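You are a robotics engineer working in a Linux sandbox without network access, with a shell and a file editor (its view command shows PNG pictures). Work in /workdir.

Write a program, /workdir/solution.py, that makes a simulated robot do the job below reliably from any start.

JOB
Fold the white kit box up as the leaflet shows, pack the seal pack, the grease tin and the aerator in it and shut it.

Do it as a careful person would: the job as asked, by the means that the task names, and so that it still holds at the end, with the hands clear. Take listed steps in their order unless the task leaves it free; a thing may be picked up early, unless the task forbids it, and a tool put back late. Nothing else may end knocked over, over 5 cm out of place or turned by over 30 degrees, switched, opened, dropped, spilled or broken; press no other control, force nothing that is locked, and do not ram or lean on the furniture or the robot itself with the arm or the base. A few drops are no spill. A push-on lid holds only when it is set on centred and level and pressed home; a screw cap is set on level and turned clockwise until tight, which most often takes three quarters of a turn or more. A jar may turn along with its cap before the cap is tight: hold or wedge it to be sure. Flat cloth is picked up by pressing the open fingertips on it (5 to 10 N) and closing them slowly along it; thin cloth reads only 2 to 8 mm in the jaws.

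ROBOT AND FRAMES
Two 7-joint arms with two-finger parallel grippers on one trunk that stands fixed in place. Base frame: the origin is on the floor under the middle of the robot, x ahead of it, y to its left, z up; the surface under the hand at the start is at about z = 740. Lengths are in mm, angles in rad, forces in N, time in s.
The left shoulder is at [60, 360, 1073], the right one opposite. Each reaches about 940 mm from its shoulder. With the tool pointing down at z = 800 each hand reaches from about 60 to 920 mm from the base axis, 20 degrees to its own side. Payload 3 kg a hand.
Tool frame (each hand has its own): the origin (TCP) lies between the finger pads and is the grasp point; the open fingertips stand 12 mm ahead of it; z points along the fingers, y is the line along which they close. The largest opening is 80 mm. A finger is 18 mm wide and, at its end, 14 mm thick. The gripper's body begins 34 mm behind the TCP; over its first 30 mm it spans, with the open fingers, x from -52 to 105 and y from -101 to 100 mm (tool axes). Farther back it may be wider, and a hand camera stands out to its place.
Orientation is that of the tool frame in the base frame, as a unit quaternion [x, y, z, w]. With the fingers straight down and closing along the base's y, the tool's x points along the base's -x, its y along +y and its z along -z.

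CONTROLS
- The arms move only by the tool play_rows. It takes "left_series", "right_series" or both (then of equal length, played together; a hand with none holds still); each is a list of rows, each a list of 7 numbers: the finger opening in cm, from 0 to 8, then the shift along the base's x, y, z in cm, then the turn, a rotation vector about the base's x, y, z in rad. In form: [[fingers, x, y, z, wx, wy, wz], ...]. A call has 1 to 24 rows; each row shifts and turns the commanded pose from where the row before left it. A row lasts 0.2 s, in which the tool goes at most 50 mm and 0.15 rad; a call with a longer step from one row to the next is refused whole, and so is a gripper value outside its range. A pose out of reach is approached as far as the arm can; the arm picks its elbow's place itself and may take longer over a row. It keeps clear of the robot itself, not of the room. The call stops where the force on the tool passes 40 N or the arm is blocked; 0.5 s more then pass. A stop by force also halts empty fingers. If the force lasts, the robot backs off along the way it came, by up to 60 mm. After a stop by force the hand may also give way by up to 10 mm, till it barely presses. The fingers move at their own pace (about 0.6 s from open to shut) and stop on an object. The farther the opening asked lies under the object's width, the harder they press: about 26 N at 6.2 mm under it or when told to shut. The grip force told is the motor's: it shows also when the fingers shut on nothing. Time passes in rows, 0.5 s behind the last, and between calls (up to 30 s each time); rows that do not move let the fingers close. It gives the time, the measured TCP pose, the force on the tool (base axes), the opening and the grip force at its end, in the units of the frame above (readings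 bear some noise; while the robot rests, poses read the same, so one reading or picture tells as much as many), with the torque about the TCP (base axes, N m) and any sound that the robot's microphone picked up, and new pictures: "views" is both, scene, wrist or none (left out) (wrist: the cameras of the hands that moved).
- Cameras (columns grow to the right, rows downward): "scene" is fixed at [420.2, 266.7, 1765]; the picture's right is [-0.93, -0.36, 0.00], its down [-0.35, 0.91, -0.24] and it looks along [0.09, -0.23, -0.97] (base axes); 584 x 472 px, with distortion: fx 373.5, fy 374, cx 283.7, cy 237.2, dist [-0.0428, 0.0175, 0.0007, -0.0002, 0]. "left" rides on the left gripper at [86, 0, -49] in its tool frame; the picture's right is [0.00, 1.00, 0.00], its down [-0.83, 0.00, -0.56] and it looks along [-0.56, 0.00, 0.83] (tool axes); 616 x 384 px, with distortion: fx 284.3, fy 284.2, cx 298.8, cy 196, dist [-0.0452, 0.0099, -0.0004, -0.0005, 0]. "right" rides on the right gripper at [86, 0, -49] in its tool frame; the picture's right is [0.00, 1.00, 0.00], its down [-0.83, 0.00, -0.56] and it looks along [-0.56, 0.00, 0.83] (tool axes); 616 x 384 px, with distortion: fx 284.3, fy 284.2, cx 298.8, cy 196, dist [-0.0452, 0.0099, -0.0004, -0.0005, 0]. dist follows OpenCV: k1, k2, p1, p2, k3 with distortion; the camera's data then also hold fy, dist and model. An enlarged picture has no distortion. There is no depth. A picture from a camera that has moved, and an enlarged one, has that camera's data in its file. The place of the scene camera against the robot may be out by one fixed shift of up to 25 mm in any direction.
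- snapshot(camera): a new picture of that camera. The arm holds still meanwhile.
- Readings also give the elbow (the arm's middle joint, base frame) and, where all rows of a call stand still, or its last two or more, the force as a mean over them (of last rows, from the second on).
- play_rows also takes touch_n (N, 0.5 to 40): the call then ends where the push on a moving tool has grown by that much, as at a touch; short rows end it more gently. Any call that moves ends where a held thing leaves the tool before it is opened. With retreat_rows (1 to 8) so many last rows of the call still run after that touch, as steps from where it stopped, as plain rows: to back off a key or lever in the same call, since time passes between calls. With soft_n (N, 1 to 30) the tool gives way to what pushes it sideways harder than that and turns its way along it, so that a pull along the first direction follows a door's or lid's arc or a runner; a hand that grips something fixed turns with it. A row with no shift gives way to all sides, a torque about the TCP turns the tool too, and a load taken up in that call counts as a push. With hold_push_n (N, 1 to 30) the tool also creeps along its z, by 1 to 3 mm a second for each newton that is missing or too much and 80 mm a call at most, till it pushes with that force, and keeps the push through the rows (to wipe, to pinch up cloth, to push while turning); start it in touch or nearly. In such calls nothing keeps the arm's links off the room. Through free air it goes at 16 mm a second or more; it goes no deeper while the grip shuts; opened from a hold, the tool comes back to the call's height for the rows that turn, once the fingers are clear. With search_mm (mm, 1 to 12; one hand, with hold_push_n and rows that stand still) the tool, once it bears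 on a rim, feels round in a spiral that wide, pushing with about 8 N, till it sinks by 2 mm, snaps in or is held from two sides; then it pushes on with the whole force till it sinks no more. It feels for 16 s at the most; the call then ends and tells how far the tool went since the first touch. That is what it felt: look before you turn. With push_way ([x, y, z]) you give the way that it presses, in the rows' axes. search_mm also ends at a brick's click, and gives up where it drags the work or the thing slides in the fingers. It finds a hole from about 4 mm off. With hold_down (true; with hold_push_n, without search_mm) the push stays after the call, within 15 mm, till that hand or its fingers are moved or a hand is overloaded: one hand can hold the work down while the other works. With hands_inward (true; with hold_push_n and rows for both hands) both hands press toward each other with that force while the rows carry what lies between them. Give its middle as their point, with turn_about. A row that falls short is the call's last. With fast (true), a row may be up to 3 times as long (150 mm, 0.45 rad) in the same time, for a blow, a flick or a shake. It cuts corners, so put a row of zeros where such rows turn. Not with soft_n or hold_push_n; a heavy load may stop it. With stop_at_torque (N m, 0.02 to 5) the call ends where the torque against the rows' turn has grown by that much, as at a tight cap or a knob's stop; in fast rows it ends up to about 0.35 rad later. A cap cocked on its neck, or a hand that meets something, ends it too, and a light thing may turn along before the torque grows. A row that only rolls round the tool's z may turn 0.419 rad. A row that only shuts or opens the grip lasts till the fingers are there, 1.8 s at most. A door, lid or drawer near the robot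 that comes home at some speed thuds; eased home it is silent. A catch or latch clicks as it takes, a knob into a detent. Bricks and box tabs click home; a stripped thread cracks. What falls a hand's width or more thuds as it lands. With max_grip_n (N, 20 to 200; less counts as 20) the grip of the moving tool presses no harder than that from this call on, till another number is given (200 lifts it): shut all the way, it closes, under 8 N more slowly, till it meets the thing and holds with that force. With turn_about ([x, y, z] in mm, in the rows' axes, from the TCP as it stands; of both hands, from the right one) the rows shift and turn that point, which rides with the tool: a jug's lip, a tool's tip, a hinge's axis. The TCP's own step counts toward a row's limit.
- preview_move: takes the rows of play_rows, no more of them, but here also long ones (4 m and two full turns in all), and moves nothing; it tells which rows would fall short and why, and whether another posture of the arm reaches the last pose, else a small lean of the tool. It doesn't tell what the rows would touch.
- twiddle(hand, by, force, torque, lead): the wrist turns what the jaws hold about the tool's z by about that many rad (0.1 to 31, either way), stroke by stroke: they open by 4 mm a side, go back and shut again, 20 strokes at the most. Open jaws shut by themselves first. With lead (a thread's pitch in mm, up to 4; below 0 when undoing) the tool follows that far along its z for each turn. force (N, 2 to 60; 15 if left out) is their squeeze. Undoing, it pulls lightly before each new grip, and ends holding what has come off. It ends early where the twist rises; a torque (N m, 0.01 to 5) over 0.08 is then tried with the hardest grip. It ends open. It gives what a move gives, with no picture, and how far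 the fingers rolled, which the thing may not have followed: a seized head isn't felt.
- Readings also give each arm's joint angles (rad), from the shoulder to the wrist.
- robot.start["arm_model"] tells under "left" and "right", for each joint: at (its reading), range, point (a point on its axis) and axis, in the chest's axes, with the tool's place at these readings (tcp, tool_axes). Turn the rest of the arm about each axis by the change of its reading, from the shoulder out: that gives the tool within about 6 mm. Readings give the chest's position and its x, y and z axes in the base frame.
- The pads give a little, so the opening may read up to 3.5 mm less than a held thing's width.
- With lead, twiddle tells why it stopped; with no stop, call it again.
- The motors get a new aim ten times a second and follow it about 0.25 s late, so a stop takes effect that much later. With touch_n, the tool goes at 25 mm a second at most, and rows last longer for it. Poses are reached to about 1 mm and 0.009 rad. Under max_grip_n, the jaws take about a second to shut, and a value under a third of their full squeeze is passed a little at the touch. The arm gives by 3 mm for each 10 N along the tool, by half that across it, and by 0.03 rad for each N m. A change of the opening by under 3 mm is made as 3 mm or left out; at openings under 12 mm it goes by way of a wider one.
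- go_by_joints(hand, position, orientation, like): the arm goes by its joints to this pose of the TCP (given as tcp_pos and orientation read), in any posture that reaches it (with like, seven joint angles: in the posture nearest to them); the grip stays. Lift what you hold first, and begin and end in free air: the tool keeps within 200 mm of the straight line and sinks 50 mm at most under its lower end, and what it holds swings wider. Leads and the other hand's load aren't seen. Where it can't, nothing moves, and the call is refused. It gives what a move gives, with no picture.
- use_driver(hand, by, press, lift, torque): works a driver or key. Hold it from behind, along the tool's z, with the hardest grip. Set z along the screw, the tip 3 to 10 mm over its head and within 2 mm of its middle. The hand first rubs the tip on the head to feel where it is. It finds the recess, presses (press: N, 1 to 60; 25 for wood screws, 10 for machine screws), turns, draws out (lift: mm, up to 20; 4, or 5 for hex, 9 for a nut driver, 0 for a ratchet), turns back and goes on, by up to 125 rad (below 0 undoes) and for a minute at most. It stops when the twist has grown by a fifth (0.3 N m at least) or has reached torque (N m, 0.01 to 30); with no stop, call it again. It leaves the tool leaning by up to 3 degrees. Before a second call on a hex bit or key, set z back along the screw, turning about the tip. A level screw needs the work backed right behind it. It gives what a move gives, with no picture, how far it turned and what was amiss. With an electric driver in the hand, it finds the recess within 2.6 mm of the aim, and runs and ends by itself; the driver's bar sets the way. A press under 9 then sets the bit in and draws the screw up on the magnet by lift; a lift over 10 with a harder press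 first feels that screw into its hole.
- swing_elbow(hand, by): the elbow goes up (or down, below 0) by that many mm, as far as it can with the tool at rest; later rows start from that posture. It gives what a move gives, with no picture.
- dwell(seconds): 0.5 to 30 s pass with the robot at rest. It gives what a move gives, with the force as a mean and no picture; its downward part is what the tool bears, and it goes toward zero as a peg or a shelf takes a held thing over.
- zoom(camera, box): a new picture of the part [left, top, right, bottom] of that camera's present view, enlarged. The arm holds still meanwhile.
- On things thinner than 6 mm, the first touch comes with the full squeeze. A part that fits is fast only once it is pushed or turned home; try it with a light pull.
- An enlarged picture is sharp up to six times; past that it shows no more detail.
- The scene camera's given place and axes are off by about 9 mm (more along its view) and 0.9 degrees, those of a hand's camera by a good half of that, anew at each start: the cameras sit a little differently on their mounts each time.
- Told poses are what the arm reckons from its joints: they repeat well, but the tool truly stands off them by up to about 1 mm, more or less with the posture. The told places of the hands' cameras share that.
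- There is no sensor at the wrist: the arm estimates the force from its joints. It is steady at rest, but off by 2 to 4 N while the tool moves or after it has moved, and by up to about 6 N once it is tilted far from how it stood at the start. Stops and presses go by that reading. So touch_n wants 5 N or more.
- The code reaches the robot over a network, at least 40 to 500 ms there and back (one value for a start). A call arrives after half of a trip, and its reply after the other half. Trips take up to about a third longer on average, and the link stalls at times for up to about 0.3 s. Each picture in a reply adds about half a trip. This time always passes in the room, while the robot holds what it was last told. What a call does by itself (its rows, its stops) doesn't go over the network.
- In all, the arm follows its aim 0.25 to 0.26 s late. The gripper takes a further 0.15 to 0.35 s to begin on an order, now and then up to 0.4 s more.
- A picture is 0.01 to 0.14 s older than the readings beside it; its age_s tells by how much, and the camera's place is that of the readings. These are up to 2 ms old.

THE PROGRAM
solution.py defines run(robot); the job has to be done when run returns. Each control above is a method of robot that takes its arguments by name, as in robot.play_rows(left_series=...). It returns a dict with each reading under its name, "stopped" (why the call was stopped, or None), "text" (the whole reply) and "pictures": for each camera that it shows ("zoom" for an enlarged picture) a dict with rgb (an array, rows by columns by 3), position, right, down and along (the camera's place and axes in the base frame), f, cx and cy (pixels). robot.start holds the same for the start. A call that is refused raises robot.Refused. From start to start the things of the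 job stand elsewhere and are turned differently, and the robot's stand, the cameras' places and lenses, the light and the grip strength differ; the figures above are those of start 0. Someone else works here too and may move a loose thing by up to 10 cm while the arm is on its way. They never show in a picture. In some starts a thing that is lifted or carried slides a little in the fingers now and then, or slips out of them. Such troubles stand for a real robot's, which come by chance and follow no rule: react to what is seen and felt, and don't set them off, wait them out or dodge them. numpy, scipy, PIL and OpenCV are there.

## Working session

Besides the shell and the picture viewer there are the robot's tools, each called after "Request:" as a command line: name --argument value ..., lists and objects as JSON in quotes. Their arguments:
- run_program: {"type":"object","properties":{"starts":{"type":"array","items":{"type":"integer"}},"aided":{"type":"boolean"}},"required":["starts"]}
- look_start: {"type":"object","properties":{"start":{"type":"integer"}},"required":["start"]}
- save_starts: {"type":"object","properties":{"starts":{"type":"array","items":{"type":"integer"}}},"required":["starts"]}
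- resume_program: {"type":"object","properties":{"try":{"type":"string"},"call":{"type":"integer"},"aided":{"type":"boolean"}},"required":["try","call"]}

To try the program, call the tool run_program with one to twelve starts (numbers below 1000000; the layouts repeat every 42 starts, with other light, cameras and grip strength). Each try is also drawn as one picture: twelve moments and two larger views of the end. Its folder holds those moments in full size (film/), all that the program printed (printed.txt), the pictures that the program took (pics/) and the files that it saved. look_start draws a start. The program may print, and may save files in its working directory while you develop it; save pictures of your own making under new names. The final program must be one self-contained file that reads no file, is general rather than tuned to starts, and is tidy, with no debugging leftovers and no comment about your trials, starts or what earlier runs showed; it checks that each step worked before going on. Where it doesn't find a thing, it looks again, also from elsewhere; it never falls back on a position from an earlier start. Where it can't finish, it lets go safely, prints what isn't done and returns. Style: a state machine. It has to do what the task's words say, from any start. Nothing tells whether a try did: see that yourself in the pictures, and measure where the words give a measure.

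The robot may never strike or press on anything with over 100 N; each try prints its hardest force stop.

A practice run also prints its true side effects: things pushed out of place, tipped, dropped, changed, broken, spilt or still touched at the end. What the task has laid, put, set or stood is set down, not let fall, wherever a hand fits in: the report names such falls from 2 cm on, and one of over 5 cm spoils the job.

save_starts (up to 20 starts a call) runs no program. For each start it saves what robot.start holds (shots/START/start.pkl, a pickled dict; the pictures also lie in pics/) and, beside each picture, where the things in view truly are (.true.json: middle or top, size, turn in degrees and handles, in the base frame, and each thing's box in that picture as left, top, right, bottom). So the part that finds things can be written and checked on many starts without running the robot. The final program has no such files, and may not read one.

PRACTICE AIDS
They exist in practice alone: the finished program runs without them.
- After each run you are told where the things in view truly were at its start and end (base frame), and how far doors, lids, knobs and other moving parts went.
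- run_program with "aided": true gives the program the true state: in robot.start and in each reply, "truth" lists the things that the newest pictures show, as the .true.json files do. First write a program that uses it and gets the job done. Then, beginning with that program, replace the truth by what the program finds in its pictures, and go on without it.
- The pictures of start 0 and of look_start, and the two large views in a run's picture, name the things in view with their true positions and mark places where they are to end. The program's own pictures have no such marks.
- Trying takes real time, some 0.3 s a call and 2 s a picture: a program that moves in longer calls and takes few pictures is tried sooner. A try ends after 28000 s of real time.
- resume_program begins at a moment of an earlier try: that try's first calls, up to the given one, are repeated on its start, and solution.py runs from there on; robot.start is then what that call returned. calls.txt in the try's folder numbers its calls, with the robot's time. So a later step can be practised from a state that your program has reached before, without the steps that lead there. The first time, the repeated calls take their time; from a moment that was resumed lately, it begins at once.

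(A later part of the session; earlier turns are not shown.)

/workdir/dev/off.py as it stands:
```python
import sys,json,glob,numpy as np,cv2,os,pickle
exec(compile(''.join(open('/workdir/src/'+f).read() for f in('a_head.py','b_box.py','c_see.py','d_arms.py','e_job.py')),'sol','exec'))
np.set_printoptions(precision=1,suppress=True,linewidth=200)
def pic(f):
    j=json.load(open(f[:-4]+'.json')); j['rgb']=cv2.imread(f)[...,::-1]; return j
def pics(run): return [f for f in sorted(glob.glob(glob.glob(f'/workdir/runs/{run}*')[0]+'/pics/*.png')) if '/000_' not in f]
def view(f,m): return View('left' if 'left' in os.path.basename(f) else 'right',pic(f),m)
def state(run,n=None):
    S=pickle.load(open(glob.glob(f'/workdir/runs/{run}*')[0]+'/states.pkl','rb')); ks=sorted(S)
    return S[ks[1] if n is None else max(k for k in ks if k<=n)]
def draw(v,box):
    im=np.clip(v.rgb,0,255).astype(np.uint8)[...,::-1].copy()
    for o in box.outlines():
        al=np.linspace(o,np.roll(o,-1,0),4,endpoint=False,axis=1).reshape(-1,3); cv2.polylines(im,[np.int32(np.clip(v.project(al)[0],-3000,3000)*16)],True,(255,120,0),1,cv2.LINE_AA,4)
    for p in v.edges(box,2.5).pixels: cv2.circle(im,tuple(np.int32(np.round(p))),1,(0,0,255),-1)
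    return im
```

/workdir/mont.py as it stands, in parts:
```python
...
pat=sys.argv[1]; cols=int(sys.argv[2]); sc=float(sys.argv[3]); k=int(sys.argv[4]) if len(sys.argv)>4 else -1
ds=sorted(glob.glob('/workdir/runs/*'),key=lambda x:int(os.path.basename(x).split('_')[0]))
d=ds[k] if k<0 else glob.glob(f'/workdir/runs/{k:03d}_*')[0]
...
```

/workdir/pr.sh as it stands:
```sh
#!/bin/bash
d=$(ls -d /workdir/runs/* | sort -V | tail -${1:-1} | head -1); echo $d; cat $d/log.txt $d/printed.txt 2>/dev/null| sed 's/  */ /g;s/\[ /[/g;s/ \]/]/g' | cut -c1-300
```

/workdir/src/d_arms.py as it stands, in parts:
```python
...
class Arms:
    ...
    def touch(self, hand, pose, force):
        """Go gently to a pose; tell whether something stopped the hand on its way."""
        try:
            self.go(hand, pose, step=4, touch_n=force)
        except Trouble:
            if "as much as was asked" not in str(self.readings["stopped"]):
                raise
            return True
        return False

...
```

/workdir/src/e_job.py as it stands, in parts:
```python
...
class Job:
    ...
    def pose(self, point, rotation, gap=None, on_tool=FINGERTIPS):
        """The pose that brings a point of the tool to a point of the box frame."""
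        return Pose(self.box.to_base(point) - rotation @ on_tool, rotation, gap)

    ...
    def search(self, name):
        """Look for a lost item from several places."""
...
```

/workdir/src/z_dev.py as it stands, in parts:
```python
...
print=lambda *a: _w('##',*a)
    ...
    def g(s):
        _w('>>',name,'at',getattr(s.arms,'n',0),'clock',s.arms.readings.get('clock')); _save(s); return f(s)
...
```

```bash
cd /workdir; python3 lg.py 84 -b -c 2 | grep -v SURVEY | cut -c1-170 | awk '!/084_start43/ || 1' | head -150
```

```text
== 084_start50
142 break_crease<sides:998 F[-3 -1 9]g80.2 A[5 -1 27]g79.8
143 break_crease<sides:1001 F[-1 0 1]g79.4 A[0 1 2]g79.8 STOP stopped in row 3 (left hand): the force on the tool passed its limit at 40 N (the readings are from after th
## sides: stopped in row 3 (left hand): the force on the tool passed its limit at 40 N (the readings are from after the stop); the commanded pose is now the measured one
247 roll_inner_wall<front_wall:1149 F[0 2 0]g28.5 A[-1 -1 0]g2.7 wt=97 iw=51 lfe=90 ls=90 STOP stopped in row 6 (left hand): the held thing left the tool; the commanded p
256 pinch<lock_inner_wall:1159 F[0 1 1]g17.9 A[-1 -1 1]g2.7 wt=76 iw=94 ls=88 STOP stopped in row 1 (left hand): the held thing left the tool; the commanded pose is now t
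260 pinch<lock_inner_wall:1159 F[1 0 0]g13.7 A[-2 0 4]g2.7 wt=70 iw=109 STOP stopped in row 1 (left hand): the held thing left the tool; the commanded pose is now the mea
442 bring_lid_over<tuck_wings:1430 F[1 1 0]g36.1 A[0 0 -1]g80.2
444 bring_lid_over<tuck_wings:1434 F[-1 1 0]g36.1 A[1 -1 -2]g80.2 flap=85 lid=95 STOP stopped in row 5 (left hand): the force on the tool passed its limit at 42 N (the re
## tuck_wings: stopped in row 5 (left hand): the force on the tool passed its limit at 42 N (the readings are from after the stop); the commanded pose is now the measured
## The box is folded, packed and shut.
== 084_start45
92 bring_home<take_stock:941 F[1 1 3]g79.6 A[0 0 4]
93 lift<take_stock:736 F[1 0 -1]g79.6 A[0 0 2]
## place: the box did not get to its working place
252 pinch<lock_inner_wall:1159 F[-1 -1 0]g29.0 A[2 0 1]g2.7 iw=52 STOP stopped in row 1 (left hand): the held thing left the tool; the commanded pose is now the measured 
254 pinch<lock_inner_wall:1159 F[0 1 1]g28.6 A[0 -2 2]g2.7 box@561,85,742/178/0 iw=58 STOP stopped in row 2 (left hand): the held thing left the tool; the commanded pose 
258 pinch<lock_inner_wall:1159 F[0 3 0]g25.0 A[1 -4 2]g2.7 fw=88 wt=81 iw=81 ls=88 STOP stopped in row 1 (left hand): the held thing left the tool; the commanded pose is 
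259 pinch<lock_inner_wall:1159 F[0 1 0]g25.0 A[0 -1 4]g2.7 STOP stopped in row 1 (left hand): the held thing left the tool; the commanded pose is now the measured one
## front_wall: stopped in row 1 (left hand): the held thing left the tool; the commanded pose is now the measured one
## The box is folded, packed and shut.
== 084_start52
91 bring_home<take_stock:941 F[3 -1 4]g79.4 A[3 -2 2]g79.8 box@596,84,741/177/0
92 lift<take_stock:736 F[1 -1 0]g79.8 A[2 0 0]g80.2
## place: the box did not get to its working place
268 pinch<lock_inner_wall:1159 F[1 -1 2]g28.9 A[3 0 0]g2.7 box@593,84,742/178/0 iw=55 STOP stopped in row 2 (left hand): the held thing left the tool; the commanded pose 
270 pinch<lock_inner_wall:1159 F[0 0 2]g28.9 A[3 0 2]g2.7 STOP stopped in row 1 (left hand): the held thing left the tool; the commanded pose is now the measured one
## The box is folded, packed and shut.
== 084_start55
93 bring_home<take_stock:941 F[3 2 2]g79.6 A[-1 0 7]g79.6 box@558,83,741/178/0
94 lift<take_stock:736 F[1 0 0]g79.6 A[1 1 0]g79.6
## place: the box did not get to its working place
253 roll_inner_wall<front_wall:1149 F[1 0 2]g28.8 A[1 3 1]g2.9 wt=96 lfe=90 ls=90 STOP stopped in row 6 (left hand): the held thing left the tool; the commanded pose is n
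255 roll_inner_wall<front_wall:1149 F[-1 1 3]g28.8 A[1 1 1]g2.9 iw=52 STOP stopped in row 2 (left hand): the held thing left the tool; the commanded pose is now the measu
257 roll_inner_wall<front_wall:1149 F[-1 0 2]g28.8 A[1 2 1]g2.9 STOP stopped in row 1 (left hand): the held thing left the tool; the commanded pose is now the measured on
259 pinch<lock_inner_wall:1159 F[0 3 3]g28.4 A[1 0 1]g2.9 iw=59 STOP stopped in row 2 (left hand): the held thing left the tool; the commanded pose is now the measured on
449 bring_lid_over<tuck_wings:1434 F[-2 5 21]g36.4 A[5 -2 1]g79.6 flap=86 lid=94
450 bring_lid_over<tuck_wings:1435 F[-1 3 22]g1.8 A[5 -2 1]g79.6 box@553,95,741/-179/0 aerator@515,140,753/-75/0 ls=92
## tuck_wings: the front wall is not between the fingers
459 let_go:1518 F[1 -1 0]g23.8 A[2 -2 -1]g79.6 !right hand out of reach, approached as far as the arm can: row 1 (row 1: joint 2, 4 at its end (1 is at the shoulder); sho
460 let_go:1518 F[0 -1 1]g23.8 A[1 -2 -2]g79.6 !right hand out of reach, approached as far as the arm can: row 1 (row 1: joint 2, 4 at its end (1 is at the shoulder); sho
461 let_go:1518 F[0 -1 2]g23.8 A[1 -2 -2]g79.6 !right hand out of reach, approached as far as the arm can: row 1 (row 1: joint 2, 4 at its end (1 is at the shoulder); sho
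## while letting go: a pose was out of reach
462 look_over<shut:781 F[0 -1 1]g79.9 A[2 -1 -2]g79.6 !right hand out of reach, approached as far as the arm can: row 1 (row 1: joint 2, 4 at its end (1 is at the shoulde
463 look_over<shut:781 F[0 0 1]g79.9 A[2 -1 -2]g79.6 !right hand out of reach, approached as far as the arm can: row 1 (row 1: joint 2, 4 at its end (1 is at the shoulder
464 look_over<shut:781 F[0 0 1]g79.9 A[2 -1 -2]g79.6 !right hand out of reach, approached as far as the arm can: row 1 (row 1: joint 2, 4 at its end (1 is at the shoulder
## shut: a pose was out of reach
466 draw_back<let_go:1218 F[0 0 1]g79.9 A[2 -2 -1]g79.6 !right hand out of reach, approached as far as the arm can: row 1 (row 1: joint 2, 4 at its end (1 is at the shoul
467 draw_back<let_go:1218 F[0 0 1]g79.9 A[2 -2 -2]g79.6 !right hand out of reach, approached as far as the arm can: row 1 (row 1: joint 2, 4 at its end (1 is at the shoul
468 draw_back<let_go:1218 F[0 0 1]g79.9 A[3 -2 -1]g79.6 !right hand out of reach, approached as far as the arm can: row 1 (row 1: joint 2, 4 at its end (1 is at the shoul
## while letting go: a pose was out of reach
469 look_over<shut:781 F[0 0 2]g79.9 A[2 -2 -1]g79.6 !right hand out of reach, approached as far as the arm can: row 1 (row 1: joint 2, 4 at its end (1 is at the shoulder
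470 look_over<shut:781 F[1 0 2]g79.9 A[2 -2 -1]g79.6 !right hand out of reach, approached as far as the arm can: row 1 (row 1: joint 2, 4 at its end (1 is at the shoulder
471 look_over<shut:781 F[0 0 3]g79.9 A[2 -2 -1]g79.6 !right hand out of reach, approached as far as the arm can: row 1 (row 1: joint 2, 4 at its end (1 is at the shoulder
## shut: a pose was out of reach
473 draw_back<let_go:1218 F[0 0 2]g79.9 A[4 -2 1]g79.6 !right hand out of reach, approached as far as the arm can: row 1 (row 1: joint 2, 4 at its end (1 is at the should
474 draw_back<let_go:1218 F[0 0 2]g79.9 A[2 -1 0]g79.6 !right hand out of reach, approached as far as the arm can: row 1 (row 1: joint 2, 4 at its end (1 is at the should
475 draw_back<let_go:1218 F[1 0 2]g79.9 A[3 -2 -1]g79.6 !right hand out of reach, approached as far as the arm can: row 1 (row 1: joint 2, 4 at its end (1 is at the shoul
## while letting go: a pose was out of reach
476 look_over<shut:781 F[1 0 1]g79.9 A[3 -2 -1]g79.6 !right hand out of reach, approached as far as the arm can: row 1 (row 1: joint 2, 4 at its end (1 is at the shoulder
477 look_over<shut:781 F[1 0 1]g79.9 A[3 -2 -1]g79.6 !right hand out of reach, approached as far as the arm can: row 1 (row 1: joint 2, 4 at its end (1 is at the shoulder
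478 look_over<shut:781 F[1 1 1]g79.9 A[3 -2 -1]g79.6 !right hand out of reach, approached as far as the arm can: row 1 (row 1: joint 2, 4 at its end (1 is at the shoulder
## shut: a pose was out of reach
480 draw_back<let_go:1218 F[1 1 1]g79.9 A[3 -2 0]g79.6 !right hand out of reach, approached as far as the arm can: row 1 (row 1: joint 2, 4 at its end (1 is at the should
481 draw_back<let_go:1218 F[1 1 1]g79.9 A[2 -3 0]g79.6 !right hand out of reach, approached as far as the arm can: row 1 (row 1: joint 2, 4 at its end (1 is at the should
482 draw_back<let_go:1218 F[1 1 1]g79.9 A[1 -3 -1]g79.6 !right hand out of reach, approached as far as the arm can: row 1 (row 1: joint 2, 4 at its end (1 is at the shoul
## while letting go: a pose was out of reach
483 look_over<shut:781 F[1 1 1]g79.9 A[1 -3 0]g79.6 !right hand out of reach, approached as far as the arm can: row 1 (row 1: joint 2, 4 at its end (1 is at the shoulder)
484 look_over<shut:781 F[1 1 1]g79.9 A[1 -3 0]g79.6 !right hand out of reach, approached as far as the arm can: row 1 (row 1: joint 2, 4 at its end (1 is at the shoulder)
485 look_over<shut:781 F[1 1 1]g79.9 A[1 -3 -1]g79.6 !right hand out of reach, approached as far as the arm can: row 1 (row 1: joint 2, 4 at its end (1 is at the shoulder
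## shut: a pose was out of reach
487 draw_back<let_go:1218 F[1 1 1]g79.9 A[3 -2 -1]g79.6 !right hand out of reach, approached as far as the arm can: row 1 (row 1: joint 2, 4 at its end (1 is at the shoul
488 draw_back<let_go:1218 F[1 1 1]g79.9 A[3 -2 -1]g79.6 !right hand out of reach, approached as far as the arm can: row 1 (row 1: joint 2, 4 at its end (1 is at the shoul
489 draw_back<let_go:1218 F[1 1 1]g79.9 A[3 -2 -1]g79.6 !right hand out of reach, approached as far as the arm can: row 1 (row 1: joint 2, 4 at its end (1 is at the shoul
## while letting go: a pose was out of reach
## Not done: shut, tuck_wings, tuck_flap
== 084_start46
224 roll_inner_wall<front_wall:1149 F[0 -2 2]g29.0 A[0 2 2]g2.8 iw=51 wt=97 lfe=90 ls=90 STOP stopped in row 6 (left hand): the held thing left the tool; the commanded po
226 roll_inner_wall<front_wall:1149 F[0 0 3]g29.0 A[1 1 0]g2.8 STOP stopped in row 2 (left hand): the held thing left the tool; the commanded pose is now the measured one
228 roll_inner_wall<front_wall:1149 F[-1 -1 2]g29.0 A[0 1 2]g2.8 box@553,84,742/-178/0 STOP stopped in row 2 (left hand): the held thing left the tool; the commanded pose
230 pinch<lock_inner_wall:1159 F[0 0 3]g28.8 A[0 -1 0]g2.8 iw=58 STOP stopped in row 2 (left hand): the held thing left the tool; the commanded pose is now the measured o
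232 pinch<lock_inner_wall:1159 F[0 -1 3]g28.8 A[0 0 0]g2.8 STOP stopped in row 1 (left hand): the held thing left the tool; the commanded pose is now the measured one
234 pinch<lock_inner_wall:1159 F[0 -1 2]g28.8 A[0 0 1]g2.8 fw=89 STOP stopped in row 1 (left hand): the held thing left the tool; the commanded pose is now the measured o
## The box is folded, packed and shut.
== 084_start43
## Not done: clear, place, sides, ears, front_wall, back_wall, wings, flap, pack, shut, tuck_wings, tuck_flap
== 084_start53
221 roll_inner_wall<front_wall:1149 F[-3 -1 -1]g28.8 A[1 2 1]g2.8 wt=97 iw=50 lfe=90 ls=90 STOP stopped in row 6 (left hand): the held thing left the tool; the commanded 
## The box is folded, packed and shut.
== 084_start49
232 roll_inner_wall<front_wall:1149 F[-1 -1 -1]g28.3 A[2 0 0]g2.9 wt=97 iw=51 lfe=90 ls=90 STOP stopped in row 6 (left hand): the held thing left the tool; the commanded 
## The box is folded, packed and shut.
== 084_start44
382 bring_lid_over<tuck_wings:1434 F[-5 4 20]g36.9 A[1 -2 -1]g79.8 lid=95 flap=85
383 bring_lid_over<tuck_wings:1435 F[-3 -1 21]g1.8 A[1 -2 -1]g79.8 ls=92
## tuck_wings: the front wall is not between the fingers
390 let_go:1517 F[-1 -1 0]g23.8 A[0 -2 -1]g79.8 !right hand out of reach, approached as far as the arm can: row 2 (row 2: joint 4 at its end (1 is at the shoulder); short
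391 let_go:1517 F[-1 -2 0]g23.8 A[1 -1 -1]g79.8 !right hand out of reach, approached as far as the arm can: row 2 (row 2: joint 2, 4 at its end (1 is at the shoulder); sh
392 let_go:1517 F[-1 -2 -1]g23.8 A[0 -2 -1]g79.8 !right hand out of reach, approached as far as the arm can: row 1 (row 1: joint 2, 4 at its end (1 is at the shoulder); s
## while letting go: a pose was out of reach
393 look_over<shut:781 F[-1 1 0]g23.8 A[-1 -2 0]g79.8 !right hand out of reach, approached as far as the arm can: row 1 (row 1: joint 2, 4 at its end (1 is at the shoulde
394 look_over<shut:781 F[-1 0 0]g23.8 A[-1 -1 0]g79.8 !right hand out of reach, approached as far as the arm can: row 1 (row 1: joint 2, 4 at its end (1 is at the shoulde
395 look_over<shut:781 F[-1 -1 -1]g23.8 A[0 -1 0]g79.8 !right hand out of reach, approached as far as the arm can: row 1 (row 1: joint 2, 4 at its end (1 is at the should
## shut: a pose was out of reach
397 draw_back<let_go:1218 F[-1 -1 -1]g23.8 A[0 -2 -1]g79.8 !right hand out of reach, approached as far as the arm can: row 1 (row 1: joint 2, 4 at its end (1 is at the sh
398 draw_back<let_go:1218 F[-1 -1 -1]g23.8 A[0 -1 -1]g79.8 !right hand out of reach, approached as far as the arm can: row 1 (row 1: joint 2, 4 at its end (1 is at the sh
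399 draw_back<let_go:1218 F[-1 -1 -1]g23.8 A[0 -1 -1]g79.8 !right hand out of reach, approached as far as the arm can: row 1 (row 1: joint 2, 4 at its end (1 is at the sh
## while letting go: a pose was out of reach
400 look_over<shut:781 F[-1 -2 -2]g79.5 A[0 -1 0]g79.8 !right hand out of reach, approached as far as the arm can: row 1 (row 1: joint 2, 4 at its end (1 is at the should
401 look_over<shut:781 F[-2 -2 -1]g79.5 A[0 -1 0]g79.8 !right hand out of reach, approached as far as the arm can: row 1 (row 1: joint 2, 4 at its end (1 is at the should
402 look_over<shut:781 F[-2 -2 0]g79.5 A[0 -1 0]g79.8 !right hand out of reach, approached as far as the arm can: row 1 (row 1: joint 2, 4 at its end (1 is at the shoulde
## shut: a pose was out of reach
404 draw_back<let_go:1218 F[-1 -1 1]g79.5 A[0 -1 0]g79.8 !right hand out of reach, approached as far as the arm can: row 1 (row 1: joint 2, 4 at its end (1 is at the shou
405 draw_back<let_go:1218 F[-1 -1 1]g79.5 A[1 0 0]g79.8 !right hand out of reach, approached as far as the arm can: row 1 (row 1: joint 2, 4 at its end (1 is at the shoul
406 draw_back<let_go:1218 F[-1 -1 1]g79.5 A[0 -2 0]g79.8 !right hand out of reach, approached as far as the arm can: row 1 (row 1: joint 2, 4 at its end (1 is at the shou
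## while letting go: a pose was out of reach
407 look_over<shut:781 F[0 -1 -2]g79.5 A[1 -2 1]g79.8 !right hand out of reach, approached as far as the arm can: row 1 (row 1: joint 2, 4 at its end (1 is at the shoulde
408 look_over<shut:781 F[1 0 -2]g79.5 A[1 -2 1]g79.8 !right hand out of reach, approached as far as the arm can: row 1 (row 1: joint 2, 4 at its end (1 is at the shoulder
409 look_over<shut:781 F[0 -1 -1]g79.5 A[1 -2 1]g79.8 !right hand out of reach, approached as far as the arm can: row 1 (row 1: joint 2, 4 at its end (1 is at the shoulde
## shut: a pose was out of reach
411 draw_back<let_go:1218 F[1 -1 -1]g79.5 A[1 -2 0]g79.8 !right hand out of reach, approached as far as the arm can: row 1 (row 1: joint 2, 4 at its end (1 is at the shou
412 draw_back<let_go:1218 F[0 -1 -1]g79.5 A[0 -2 0]g79.8 !right hand out of reach, approached as far as the arm can: row 1 (row 1: joint 2, 4 at its end (1 is at the shou
413 draw_back<let_go:1218 F[0 -1 -1]g79.5 A[0 -2 0]g79.8 !right hand out of reach, approached as far as the arm can: row 1 (row 1: joint 2, 4 at its end (1 is at the shou
## while letting go: a pose was out of reach
414 look_over<shut:781 F[-1 -1 -2]g79.5 A[0 -2 0]g79.8 !right hand out of reach, approached as far as the arm can: row 1 (row 1: joint 2, 4 at its end (1 is at the should
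415 look_over<shut:781 F[-1 -1 -1]g79.5 A[0 -1 0]g79.8 !right hand out of reach, approached as far as the arm can: row 1 (row 1: joint 2, 4 at its end (1 is at the should
416 look_over<shut:781 F[-1 -1 -1]g79.5 A[0 -2 -1]g79.8 !right hand out of reach, approached as far as the arm can: row 1 (row 1: joint 2, 4 at its end (1 is at the shoul
## shut: a pose was out of reach
418 draw_back<let_go:1218 F[-1 -1 -1]g79.5 A[1 -1 -2]g79.8 !right hand out of reach, approached as far as the arm can: row 1 (row 1: joint 2, 4 at its end (1 is at the sh
419 draw_back<let_go:1218 F[-1 -1 -1]g79.5 A[1 -1 -1]g79.8 !right hand out of reach, approached as far as the arm can: row 1 (row 1: joint 2, 4 at its end (1 is at the sh
420 draw_back<let_go:1218 F[-1 -1 -1]g79.5 A[0 -1 -1]g79.8 !right hand out of reach, approached as far as the arm can: row 1 (row 1: joint 2, 4 at its end (1 is at the sh
## while letting go: a pose was out of reach
## Not done: shut, tuck_wings, tuck_flap
== 084_start51
92 bring_home<take_stock:941 F[2 -1 4]g79.7 A[0 1 3]g79.9 box@558,84,741/178/0
93 lift<take_stock:736 F[2 -2 0]g79.9 A[0 0 1]g79.9
## place: the box did not get to its working place
440 park<tuck_flap:747 F[-1 -2 1]g79.9 A[1 0 1]g79.9 !left hand out of reach, approached as far as the arm can: row 14 (row 14: the arm would meet the other arm; short by
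441 park<tuck_flap:747 F[-1 -1 1]g79.9 A[1 0 1]g79.9 !left hand out of reach, approached as far as the arm can: row 1
442 park<tuck_flap:747 F[-1 -1 0]g79.9 A[1 -1 0]g79.9 !left hand out of reach, approached as far as the arm can: row 2 (row 2: the arm would meet the other arm; short by 
443 park<tuck_flap:747 F[-2 -1 -1]g79.9 A[2 -1 1]g79.9
444 park<tuck_flap:747 F[-1 -3 -1]g79.9 A[0 0 0]g79.9 !left hand out of reach, approached as far as the arm can: row 2 (row 2: the arm is stretched; short by 10.0 mm and 
## tuck_flap: a pose was out of reach
446 draw_back<let_go:1218 F[1 -1 0]g79.9 A[2 1 1]g79.9 !right hand out of reach, approached as far as the arm can: row 2 (row 2: the arm would meet the other arm; short b
447 draw_back<let_go:1218 F[2 -1 0]g79.9 A[2 0 2]g79.9 !right hand out of reach, approached as far as the arm can: row 2 (row 2: the arm would meet the other arm; short b
448 draw_back<let_go:1218 F[1 -1 0]g79.9 A[0 0 1]g79.9 !right hand out of reach, approached as far as the arm can: row 2 (row 2: the arm would meet the other arm; short b
## while letting go: a pose was out of reach
449 look_over<shut:781 F[1 -2 -1]g79.9 A[2 1 1]g79.9 !left hand out of reach, approached as far as the arm can: row 1 (row 1: the arm would meet the other arm; short by 1
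450 look_over<shut:781 F[1 -2 -1]g79.9 A[2 1 0]g79.9 !left hand out of reach, approached as far as the arm can: row 1
451 look_over<shut:781 F[1 -2 -1]g79.9 A[1 1 1]g79.9 STOP stopped in row 1 (left hand): the arm was blocked (upper arm on the other arm); the commanded pose is now the me
```

```bash
cd /workdir; cat > lg.py <<'E'
"""lg.py run [-c ctx] [-s state,..] [-n starts,..] [-g regex] : condensed logs"""
import sys,glob,re
a=sys.argv[1:]
def opt(k,d=None):
    if k in a: i=a.index(k); v=a[i+1]; del a[i:i+2]; return v
    return d
ctx=int(opt('-c',1)); st=opt('-s'); ns=opt('-n'); g=opt('-g'); W=int(opt('-w',170)); mx=int(opt('-m',14))
R=sorted((d for d in glob.glob('/workdir/runs/*') if int(d.split('/')[-1].split('_')[0]) in map(int,a)),key=lambda d:(d.split('_')[0],int(d.split('start')[-1])))
if ns: R=[d for d in R if d.split('start')[-1] in ns.split(',')]
def sq(l):
    for x,y in ((r' +',' '),(r'\[ ','['),(r' \]',']'),('array',''),(r'-0([ \]])',r'0\1'),(r'g(79|80)\.\d',''),(r'; the commanded pose.*',''),(r'\(the readings.*',''),(r'out of reach, approached as far as the arm can: row \d+ \(','OOR '),(r' \(1 is at the shoulder\)',''),('the force on the tool passed its limit at','F'),('stopped in ','')): l=re.sub(x,y,l)
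    return l.rstrip()[:W]
for d in R:
    try: L=open(d+'/log.txt').read().split('\n')
    except FileNotFoundError: L=[]
    cur=None; show=set(); seq=[]; oor=None
    for i,l in enumerate(L):
        if l.startswith('>>'): cur=l.split()[1]; seq.append(cur)
        if st or g:
            if (not st or cur in st.split(',')) and (not g or re.search(g,l)): show.add(i)
            continue
        if l.startswith('##') and ':' in l and 'Not done' not in l: show|=set(range(max(0,i-ctx),i+1))
        if l.startswith(('## Not','REFUSED')) or ('STOP' in l and 'as much as' not in l and 'left the tool' not in l): show.add(i)
        if 'out of reach' in l and l[0].isdigit() and l.split()[1]!=oor: show.add(i); oor=l.split()[1]
    ok=any('folded, packed' in l for l in L)
    print('==',d.split('/')[-1],'OK' if ok else 'FAIL',' '.join(f'{s}*{seq.count(s)}' for s in dict.fromkeys(seq) if seq.count(s)>{'sides':4,'pack':4,'shut':3,'clear':4}.get(s,1)))
    show=sorted(show)
    for i in (show if st or g else show[:mx]): print(sq(L[i]))
    try: print(open(d+'/printed.txt').read()[-800:],end='')
    except FileNotFoundError: pass
E
python3 lg.py 84 -s shut -g LOCATE -w 150; python3 lg.py 84 -s place -n 45,52 -g 'LOCATE|bring_home' -w 110;  python3 lg.py 84 -n 43 -g 'SURVEY|SIGHT.*' -w 260| head -8;  python3 lg.py 84 -n 50 -g 'SURVEY|side-=-?0' -w 120
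```

```text
== 084_start42 OK shut*4 tuck_wings*2
= LOCATE x=590.9 y=85.5 yaw=178.5 side+=90.0 side-=90.0 back=30.1 lid=23.3 wing+=60.6 wing-=57.9 flap=54.1 sup 290 0.67 err [-0.8 3.5] -0.5
= LOCATE x=590.9 y=90.4 yaw=182.8 side+=90.0 side-=90.0 back=87.0 lid=71.2 wing+=100.0 wing-=87.8 flap=45.6 sup 302 0.65 err [1.2 -0.6] -0.8
= LOCATE x=587.8 y=97.8 yaw=183.3 side+=90.0 side-=90.0 back=85.7 lid=88.3 wing+=71.9 wing-=100.0 flap=100.0 sup 263 0.52 err [3.1 0.9] -0.3
= LOCATE x=592.3 y=96.3 yaw=183.5 side+=90.0 side-=90.0 back=83.2 lid=100.0 wing+=90.7 wing-=88.0 flap=100.0 sup 231 0.59 err [-1.4 0.2] -0.5
== 084_start43 FAIL clear*20
== 084_start44 FAIL shut*7 tuck_wings*2
= LOCATE x=561.8 y=87.7 yaw=179.4 side+=90.0 side-=90.0 back=33.0 lid=25.0 wing+=62.5 wing-=59.3 flap=53.9 sup 299 0.70 err [-0.7 3.8] -0.4
= LOCATE x=560.4 y=90.5 yaw=182.6 side+=90.0 side-=90.0 back=86.4 lid=71.9 wing+=100.0 wing-=88.3 flap=44.5 sup 307 0.67 err [0.6 0.5] -0.6
= LOCATE x=552.9 y=91.5 yaw=93.1 side+=90.0 side-=90.0 back=95.4 lid=81.2 wing+=100.0 wing-=65.0 flap=100.0 sup 264 0.53 err [-5. -8.4] 89.9
== 084_start45 OK place*2 front_wall*2 shut*4 tuck_wings*2
= LOCATE x=560.9 y=87.6 yaw=177.2 side+=90.0 side-=90.0 back=30.6 lid=19.4 wing+=61.0 wing-=60.2 flap=69.9 sup 302 0.71 err [0.2 1.6] 0.8
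= LOCATE x=560.0 y=91.4 yaw=180.3 side+=90.0 side-=90.0 back=87.4 lid=71.4 wing+=100.0 wing-=89.2 flap=44.5 sup 300 0.63 err [1. -1.6] -0.3
= LOCATE x=562.3 y=97.8 yaw=180.1 side+=90.0 side-=90.0 back=85.8 lid=88.0 wing+=24.0 wing-=88.0 flap=100.0 sup 257 0.59 err [-1.3 0.8] -0.1
= LOCATE x=561.2 y=94.0 yaw=180.2 side+=90.0 side-=90.0 back=83.4 lid=100.0 wing+=88.0 wing-=88.0 flap=100.0 sup 204 0.52 err [-1.2 -0.] 0.8
== 084_start46 OK shut*4 tuck_wings*2
= LOCATE x=553.1 y=87.0 yaw=181.7 side+=90.0 side-=90.0 back=30.0 lid=24.2 wing+=59.8 wing-=58.8 flap=63.9 sup 306 0.71 err [-1.2 1.9] 0.3
= LOCATE x=554.4 y=91.0 yaw=184.9 side+=90.0 side-=90.0 back=90.5 lid=67.3 wing+=100.0 wing-=87.8 flap=45.1 sup 266 0.56 err [-1.1 -3.1] 0.1
= LOCATE x=551.3 y=94.1 yaw=185.0 side+=90.0 side-=90.0 back=86.7 lid=88.0 wing+=69.9 wing-=95.7 flap=100.0 sup 248 0.49 err [1.7 0.2] -0.0
= LOCATE x=558.2 y=89.7 yaw=184.7 side+=90.0 side-=90.0 back=83.7 lid=100.0 wing+=91.3 wing-=88.0 flap=100.0 sup 198 0.51 err [-3.3 0.4] 0.3
== 084_start48 OK shut*4 tuck_wings*2
= LOCATE x=519.6 y=88.4 yaw=180.6 side+=90.0 side-=90.0 back=32.4 lid=21.5 wing+=59.3 wing-=58.0 flap=53.8 sup 294 0.70 err [-0.6 2.4] 0.4
= LOCATE x=520.4 y=92.7 yaw=184.0 side+=90.0 side-=90.0 back=86.2 lid=72.2 wing+=100.0 wing-=87.0 flap=45.4 sup 317 0.70 err [-0.4 -0.3] -0.0
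= LOCATE x=517.6 y=97.4 yaw=184.1 side+=90.0 side-=90.0 back=85.8 lid=88.3 wing+=71.9 wing-=97.4 flap=100.0 sup 253 0.50 err [2.4 0.6] -0.1
= LOCATE x=522.3 y=94.4 yaw=184.2 side+=90.0 side-=90.0 back=83.5 lid=100.0 wing+=89.0 wing-=89.0 flap=88.0 sup 221 0.55 err [-3.3 0.2] -0.2
== 084_start49 OK 
= LOCATE x=573.1 y=84.7 yaw=177.3 side+=90.0 side-=90.0 back=28.2 lid=19.2 wing+=59.4 wing-=58.8 flap=45.0 sup 285 0.70 err [-1. 1.8] 0.7
= LOCATE x=572.1 y=88.3 yaw=180.4 side+=90.0 side-=90.0 back=89.9 lid=69.0 wing+=100.0 wing-=88.3 flap=45.7 sup 296 0.62 err [0.9 -1.7] -0.4
= LOCATE x=573.9 y=93.2 yaw=180.2 side+=90.0 side-=90.0 back=84.2 lid=100.0 wing+=72.5 wing-=91.6 flap=100.0 sup 210 0.54 err [-1.9 0.2] -0.2
== 084_start50 OK sides*5 shut*6 tuck_wings*3 tuck_flap*2
= LOCATE x=575.1 y=83.2 yaw=176.3 side+=90.0 side-=90.0 back=26.3 lid=20.6 wing+=61.4 wing-=59.6 flap=51.4 sup 313 0.69 err [-0.1 1.2] 0.7
= LOCATE x=574.1 y=86.5 yaw=179.3 side+=90.0 side-=90.0 back=82.4 lid=76.1 wing+=100.0 wing-=85.9 flap=39.1 sup 275 0.57 err [0.9 -0.6] -0.3
= LOCATE x=575.9 y=90.4 yaw=178.7 side+=90.0 side-=90.0 back=84.8 lid=88.2 wing+=74.5 wing-=94.3 flap=100.0 sup 243 0.49 err [-0.9 -0.6] 0.3
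= LOCATE x=571.5 y=91.8 yaw=178.8 side+=90.0 side-=90.0 back=84.6 lid=88.4 wing+=71.1 wing-=88.2 flap=100.0 sup 227 0.45 err [3.5 -0.3] 0.2
= LOCATE x=570.7 y=81.3 yaw=178.9 side+=90.0 side-=90.0 back=85.9 lid=87.5 wing+=70.8 wing-=88.2 flap=100.0 sup 196 0.40 err [4.3 0.2] 0.1
= LOCATE x=574.5 y=79.1 yaw=178.9 side+=90.0 side-=90.0 back=82.1 lid=100.0 wing+=88.0 wing-=88.0 flap=100.0 sup 204 0.48 err [-1.5 0.1] 0.1
== 084_start51 FAIL place*2 shut*8 tuck_flap*3
= LOCATE x=557.4 y=85.1 yaw=176.4 side+=90.0 side-=90.0 back=20.9 lid=33.7 wing+=61.7 wing-=62.5 flap=55.8 sup 297 0.68 err [0.7 2.] 0.6
= LOCATE x=555.9 y=90.7 yaw=179.4 side+=90.0 side-=90.0 back=85.3 lid=72.5 wing+=100.0 wing-=88.3 flap=44.5 sup 310 0.66 err [2.1 -1.3] 0.6
= LOCATE x=557.7 y=94.5 yaw=179.2 side+=90.0 side-=90.0 back=84.4 lid=88.7 wing+=77.3 wing-=90.2 flap=100.0 sup 249 0.52 err [-0.7 -0.5] 0.8
= LOCATE x=546.7 y=92.2 yaw=90.0 side+=90.0 side-=90.0 back=93.4 lid=80.6 wing+=100.0 wing-=100.0 flap=100.0 sup 266 0.48 err [-5.8 -10.3] 89.0
== 084_start52 OK place*2
= LOCATE x=596.1 y=84.5 yaw=176.8 side+=90.0 side-=90.0 back=28.5 lid=23.9 wing+=59.5 wing-=57.2 flap=68.0 sup 283 0.65 err [-1. 2.6] 0.2
= LOCATE x=596.8 y=91.7 yaw=179.3 side+=90.0 side-=90.0 back=86.3 lid=71.1 wing+=100.0 wing-=89.3 flap=45.5 sup 318 0.68 err [0.2 -0.3] -0.3
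= LOCATE x=588.9 y=90.0 yaw=89.1 side+=90.0 side-=90.0 back=95.5 lid=81.1 wing+=100.0 wing-=100.0 flap=100.0 sup 283 0.52 err [6.1 -8.] 89.9
== 084_start53 OK 
= LOCATE x=562.4 y=87.0 yaw=179.7 side+=90.0 side-=90.0 back=30.5 lid=20.4 wing+=59.5 wing-=58.5 flap=53.4 sup 302 0.69 err [0.6 4.] 0.3
= LOCATE x=560.0 y=95.1 yaw=182.7 side+=90.0 side-=90.0 back=86.4 lid=71.4 wing+=100.0 wing-=88.8 flap=47.1 sup 315 0.68 err [1. 0.1] -0.7
= LOCATE x=561.6 y=100.3 yaw=182.9 side+=90.0 side-=90.0 back=83.1 lid=100.0 wing+=100.0 wing-=88.8 flap=88.0 sup 226 0.57 err [-0.8 2.2] 0.1
== 084_start55 FAIL place*2 shut*7 tuck_wings*2
= LOCATE x=555.7 y=85.2 yaw=177.6 side+=90.0 side-=90.0 back=26.5 lid=24.7 wing+=60.9 wing-=60.8 flap=61.7 sup 318 0.72 err [-0.5 3.2] 0.4
= LOCATE x=555.2 y=91.6 yaw=181.4 side+=90.0 side-=90.0 back=88.5 lid=71.0 wing+=100.0 wing-=87.1 flap=44.4 sup 292 0.60 err [0.8 1.6] -0.4
= LOCATE x=547.5 y=90.9 yaw=91.3 side+=90.0 side-=90.0 back=95.2 lid=81.2 wing+=100.0 wing-=64.4 flap=100.0 sup 289 0.57 err [-4.9 -8.6] 89.7
== 084_start45 OK place*2 front_wall*2 shut*4 tuck_wings*2
= LOCATE x=599.9 y=180.5 yaw=149.8 sup 399 0.95 err [0.4 0.3] 0.2
46 bring_home<take_stock:941 F[0 -1 3] A[-1 0 9] box@584,110,741/164/0
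= LOCATE x=583.9 y=110.0 yaw=164.0 sup 416 0.97 err [0.4 0.9] -0.0
56 bring_home<take_stock:941 F[2 -2 3] A[-2 -1 8] box@573,87,741/172/0
= LOCATE x=572.8 y=87.9 yaw=171.5 sup 422 0.97 err [0.3 0.8] 0.5
65 bring_home<take_stock:941 F[0 -2 3] A[0 -1 7] box@568,84,741/175/0
= LOCATE x=568.2 y=84.4 yaw=174.8 sup 410 0.96 err [-0.1 0.4] 0.2
74 bring_home<take_stock:941 F[0 -2 9] A[-2 -1 8]
= LOCATE x=566.3 y=83.6 yaw=176.6 sup 411 0.96 err [-0.2 0.6] 0.4
83 bring_home<take_stock:941 F[1 0 1] A[0 2 4] box@564,84,741/177/0
= LOCATE x=563.5 y=84.5 yaw=177.3 sup 410 0.96 err [0.5 0.5] -0.3
92 bring_home<take_stock:941 F[1 1 3] A[0 0 4]
= LOCATE x=561.8 y=84.8 yaw=178.0 sup 403 0.96 err [0.3 0.8] -0.0
== 084_start52 OK place*2
= LOCATE x=654.6 y=19.6 yaw=159.5 sup 429 0.97 err [0.2 -0.5] 0.5
46 bring_home<take_stock:941 F[2 2 4] A[1 0 6] box@631,67,742/168/0
= LOCATE x=630.7 y=66.8 yaw=167.8 sup 426 0.95 err [0.2 -0.2] 0.2
55 bring_home<take_stock:941 F[2 0 3] A[4 2 5] box@618,79,741/172/0
= LOCATE x=618.0 y=79.0 yaw=171.5 sup 434 0.96 err [0. 0.] 0.5
64 bring_home<take_stock:941 F[3 0 3] A[0 0 6] box@609,83,741/174/0
= LOCATE x=609.1 y=82.8 yaw=173.8 sup 434 0.96 err [-0.1 -0.1] 0.2
73 bring_home<take_stock:941 F[2 -1 2] A[3 0 3] box@605,84,741/175/0
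= LOCATE x=605.3 y=84.0 yaw=174.7 sup 431 0.96 err [-0.3 -0.] 0.3
82 bring_home<take_stock:941 F[3 -1 3] A[1 -2 3] box@601,84,741/176/0
= LOCATE x=600.7 y=83.3 yaw=175.8 sup 429 0.96 err [0.2 -0.8] 0.2
91 bring_home<take_stock:941 F[3 -1 4] A[3 -2 2] box@596,84,741/177/0
= LOCATE x=596.2 y=84.2 yaw=176.9 sup 430 0.95 err [-0.1 0.2] 0.1
107 bring_home<take_stock:941 F[1 -1 3] A[3 2 3]
= LOCATE x=593.7 y=84.7 yaw=177.5 sup 426 0.95 err [0.2 -0.3] 0.5
116 bring_home<take_stock:941 F[2 0 2] A[1 0 5] box@592,85,741/179/0
= LOCATE x=591.6 y=85.1 yaw=178.3 sup 432 0.95 err [-0.6 0.1] 0.7
== 084_start43 FAIL clear*20
= SURVEY x=628.4 y=-44.9 yaw=161.5 err [-0. 1.2] -0.5 edge 452.0 depth 900.0 target 560.0 {'l': ([-1.1, -0. , 17.9, -0.1, 0.3, -0.3]), 'r': ([-4.2, -2.3, -6.8, 0.1, 0.2, 0.1])} [(([647.7, 268.1]), 162), (([485. , 305.6]), None), (([781.5, -409.5]), None)]
= SIGHT seal pack 0.5 [648.2 267.9] err [-0.8 -0.1] 0.1
= SIGHT seal pack 51.2 [696.1 249.6] err [-4.9 1.6] 0.8
= SIGHT seal pack 28.3 [722.4 239.3] err [-0.6 0.3] 0.6
= SIGHT seal pack 0.2 [722.7 239.3] err [-0.3 0.3] 0.4
= SIGHT seal pack 0.6 [722.1 239.4] err [-0.9 0.4] 0.2
= SIGHT seal pack 2.4 [622.2 436.8] err [0.2 -0.2] 0.9
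== 084_start50 OK sides*5 shut*6 tuck_wings*3 tuck_flap*2
= SURVEY x=627.5 y=99.4 yaw=169.4 err [-0.5 0.5] 0.6 edge 404.0 depth 864.0 target 572.0 {'l': ([2.7, 1.5, -7.5, 0.1, 0.
= LOCATE x=575.8 y=83.7 yaw=177.4 side+=-0.9 side-=-0.7 sup 474 0.99 err [-0.8 0.8] 0.6
= LOCATE x=572.7 y=83.9 yaw=178.3 side+=10.2 side-=-0.4 sup 447 0.98 err [-0.7 1.] -0.3
= LOCATE x=572.2 y=83.9 yaw=178.4 side+=83.3 side-=-0.1 sup 454 0.99 err [-0.1 0.9] 0.6
= LOCATE x=572.2 y=83.5 yaw=178.4 side+=83.2 side-=-0.2 sup 450 0.98 err [-0.2 0.5] 0.6
```

```bash
cd /workdir; cat > /tmp/e4.py <<'E'
exec(open('/workdir/dev/off.py').read())
import re
def looks(run,state_name='shut'):
    L=open(f'/workdir/runs/{run}/log.txt').read().split('\n'); C=open(f'/workdir/runs/{run}/calls.txt').read().split('\n'); P=pics(run); out=[]
    for i,l in enumerate(L):
        if l.startswith('>> '+state_name):
            n=int(l.split()[3]); k=sum('snapshot' in c for c in C[:n]); st=state(run,n)
            j=next((j for j in range(i+1,len(L)) if L[j].startswith(('= LOC','>>'))),None)
            if j is None or L[j].startswith('>>'): continue
            tr={}
            for x in L[:j]: tr.update(re.findall(r' (bw|lid|flap|lw|rw)=(-?\d+)',x))
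            out.append((n,st,[view(f,st['mounts']) for f in P[k:k+2]],tr))
    return out
if __name__=='__main__':
    ims=[]
    for run,k in (('084_start44',1),('084_start44',2),('084_start53',2)):
        n,st,vs,tr=looks(run)[k]; print(tr)
        ims.append(np.hstack([np.clip(v.rgb,0,255).astype(np.uint8)[:300,100:520,::-1] for v in vs]))
    cv2.imwrite('/workdir/m0.png',np.vstack(ims))
E
python3 /tmp/e4.py
```

```text
{'lid': '72', 'bw': '87', 'flap': '43', 'lw': '87', 'rw': '88'}
{'lid': '93', 'bw': '87', 'flap': '87', 'lw': '87', 'rw': '88'}
{'lid': '93', 'bw': '86', 'flap': '87', 'lw': '87', 'rw': '88'}
```

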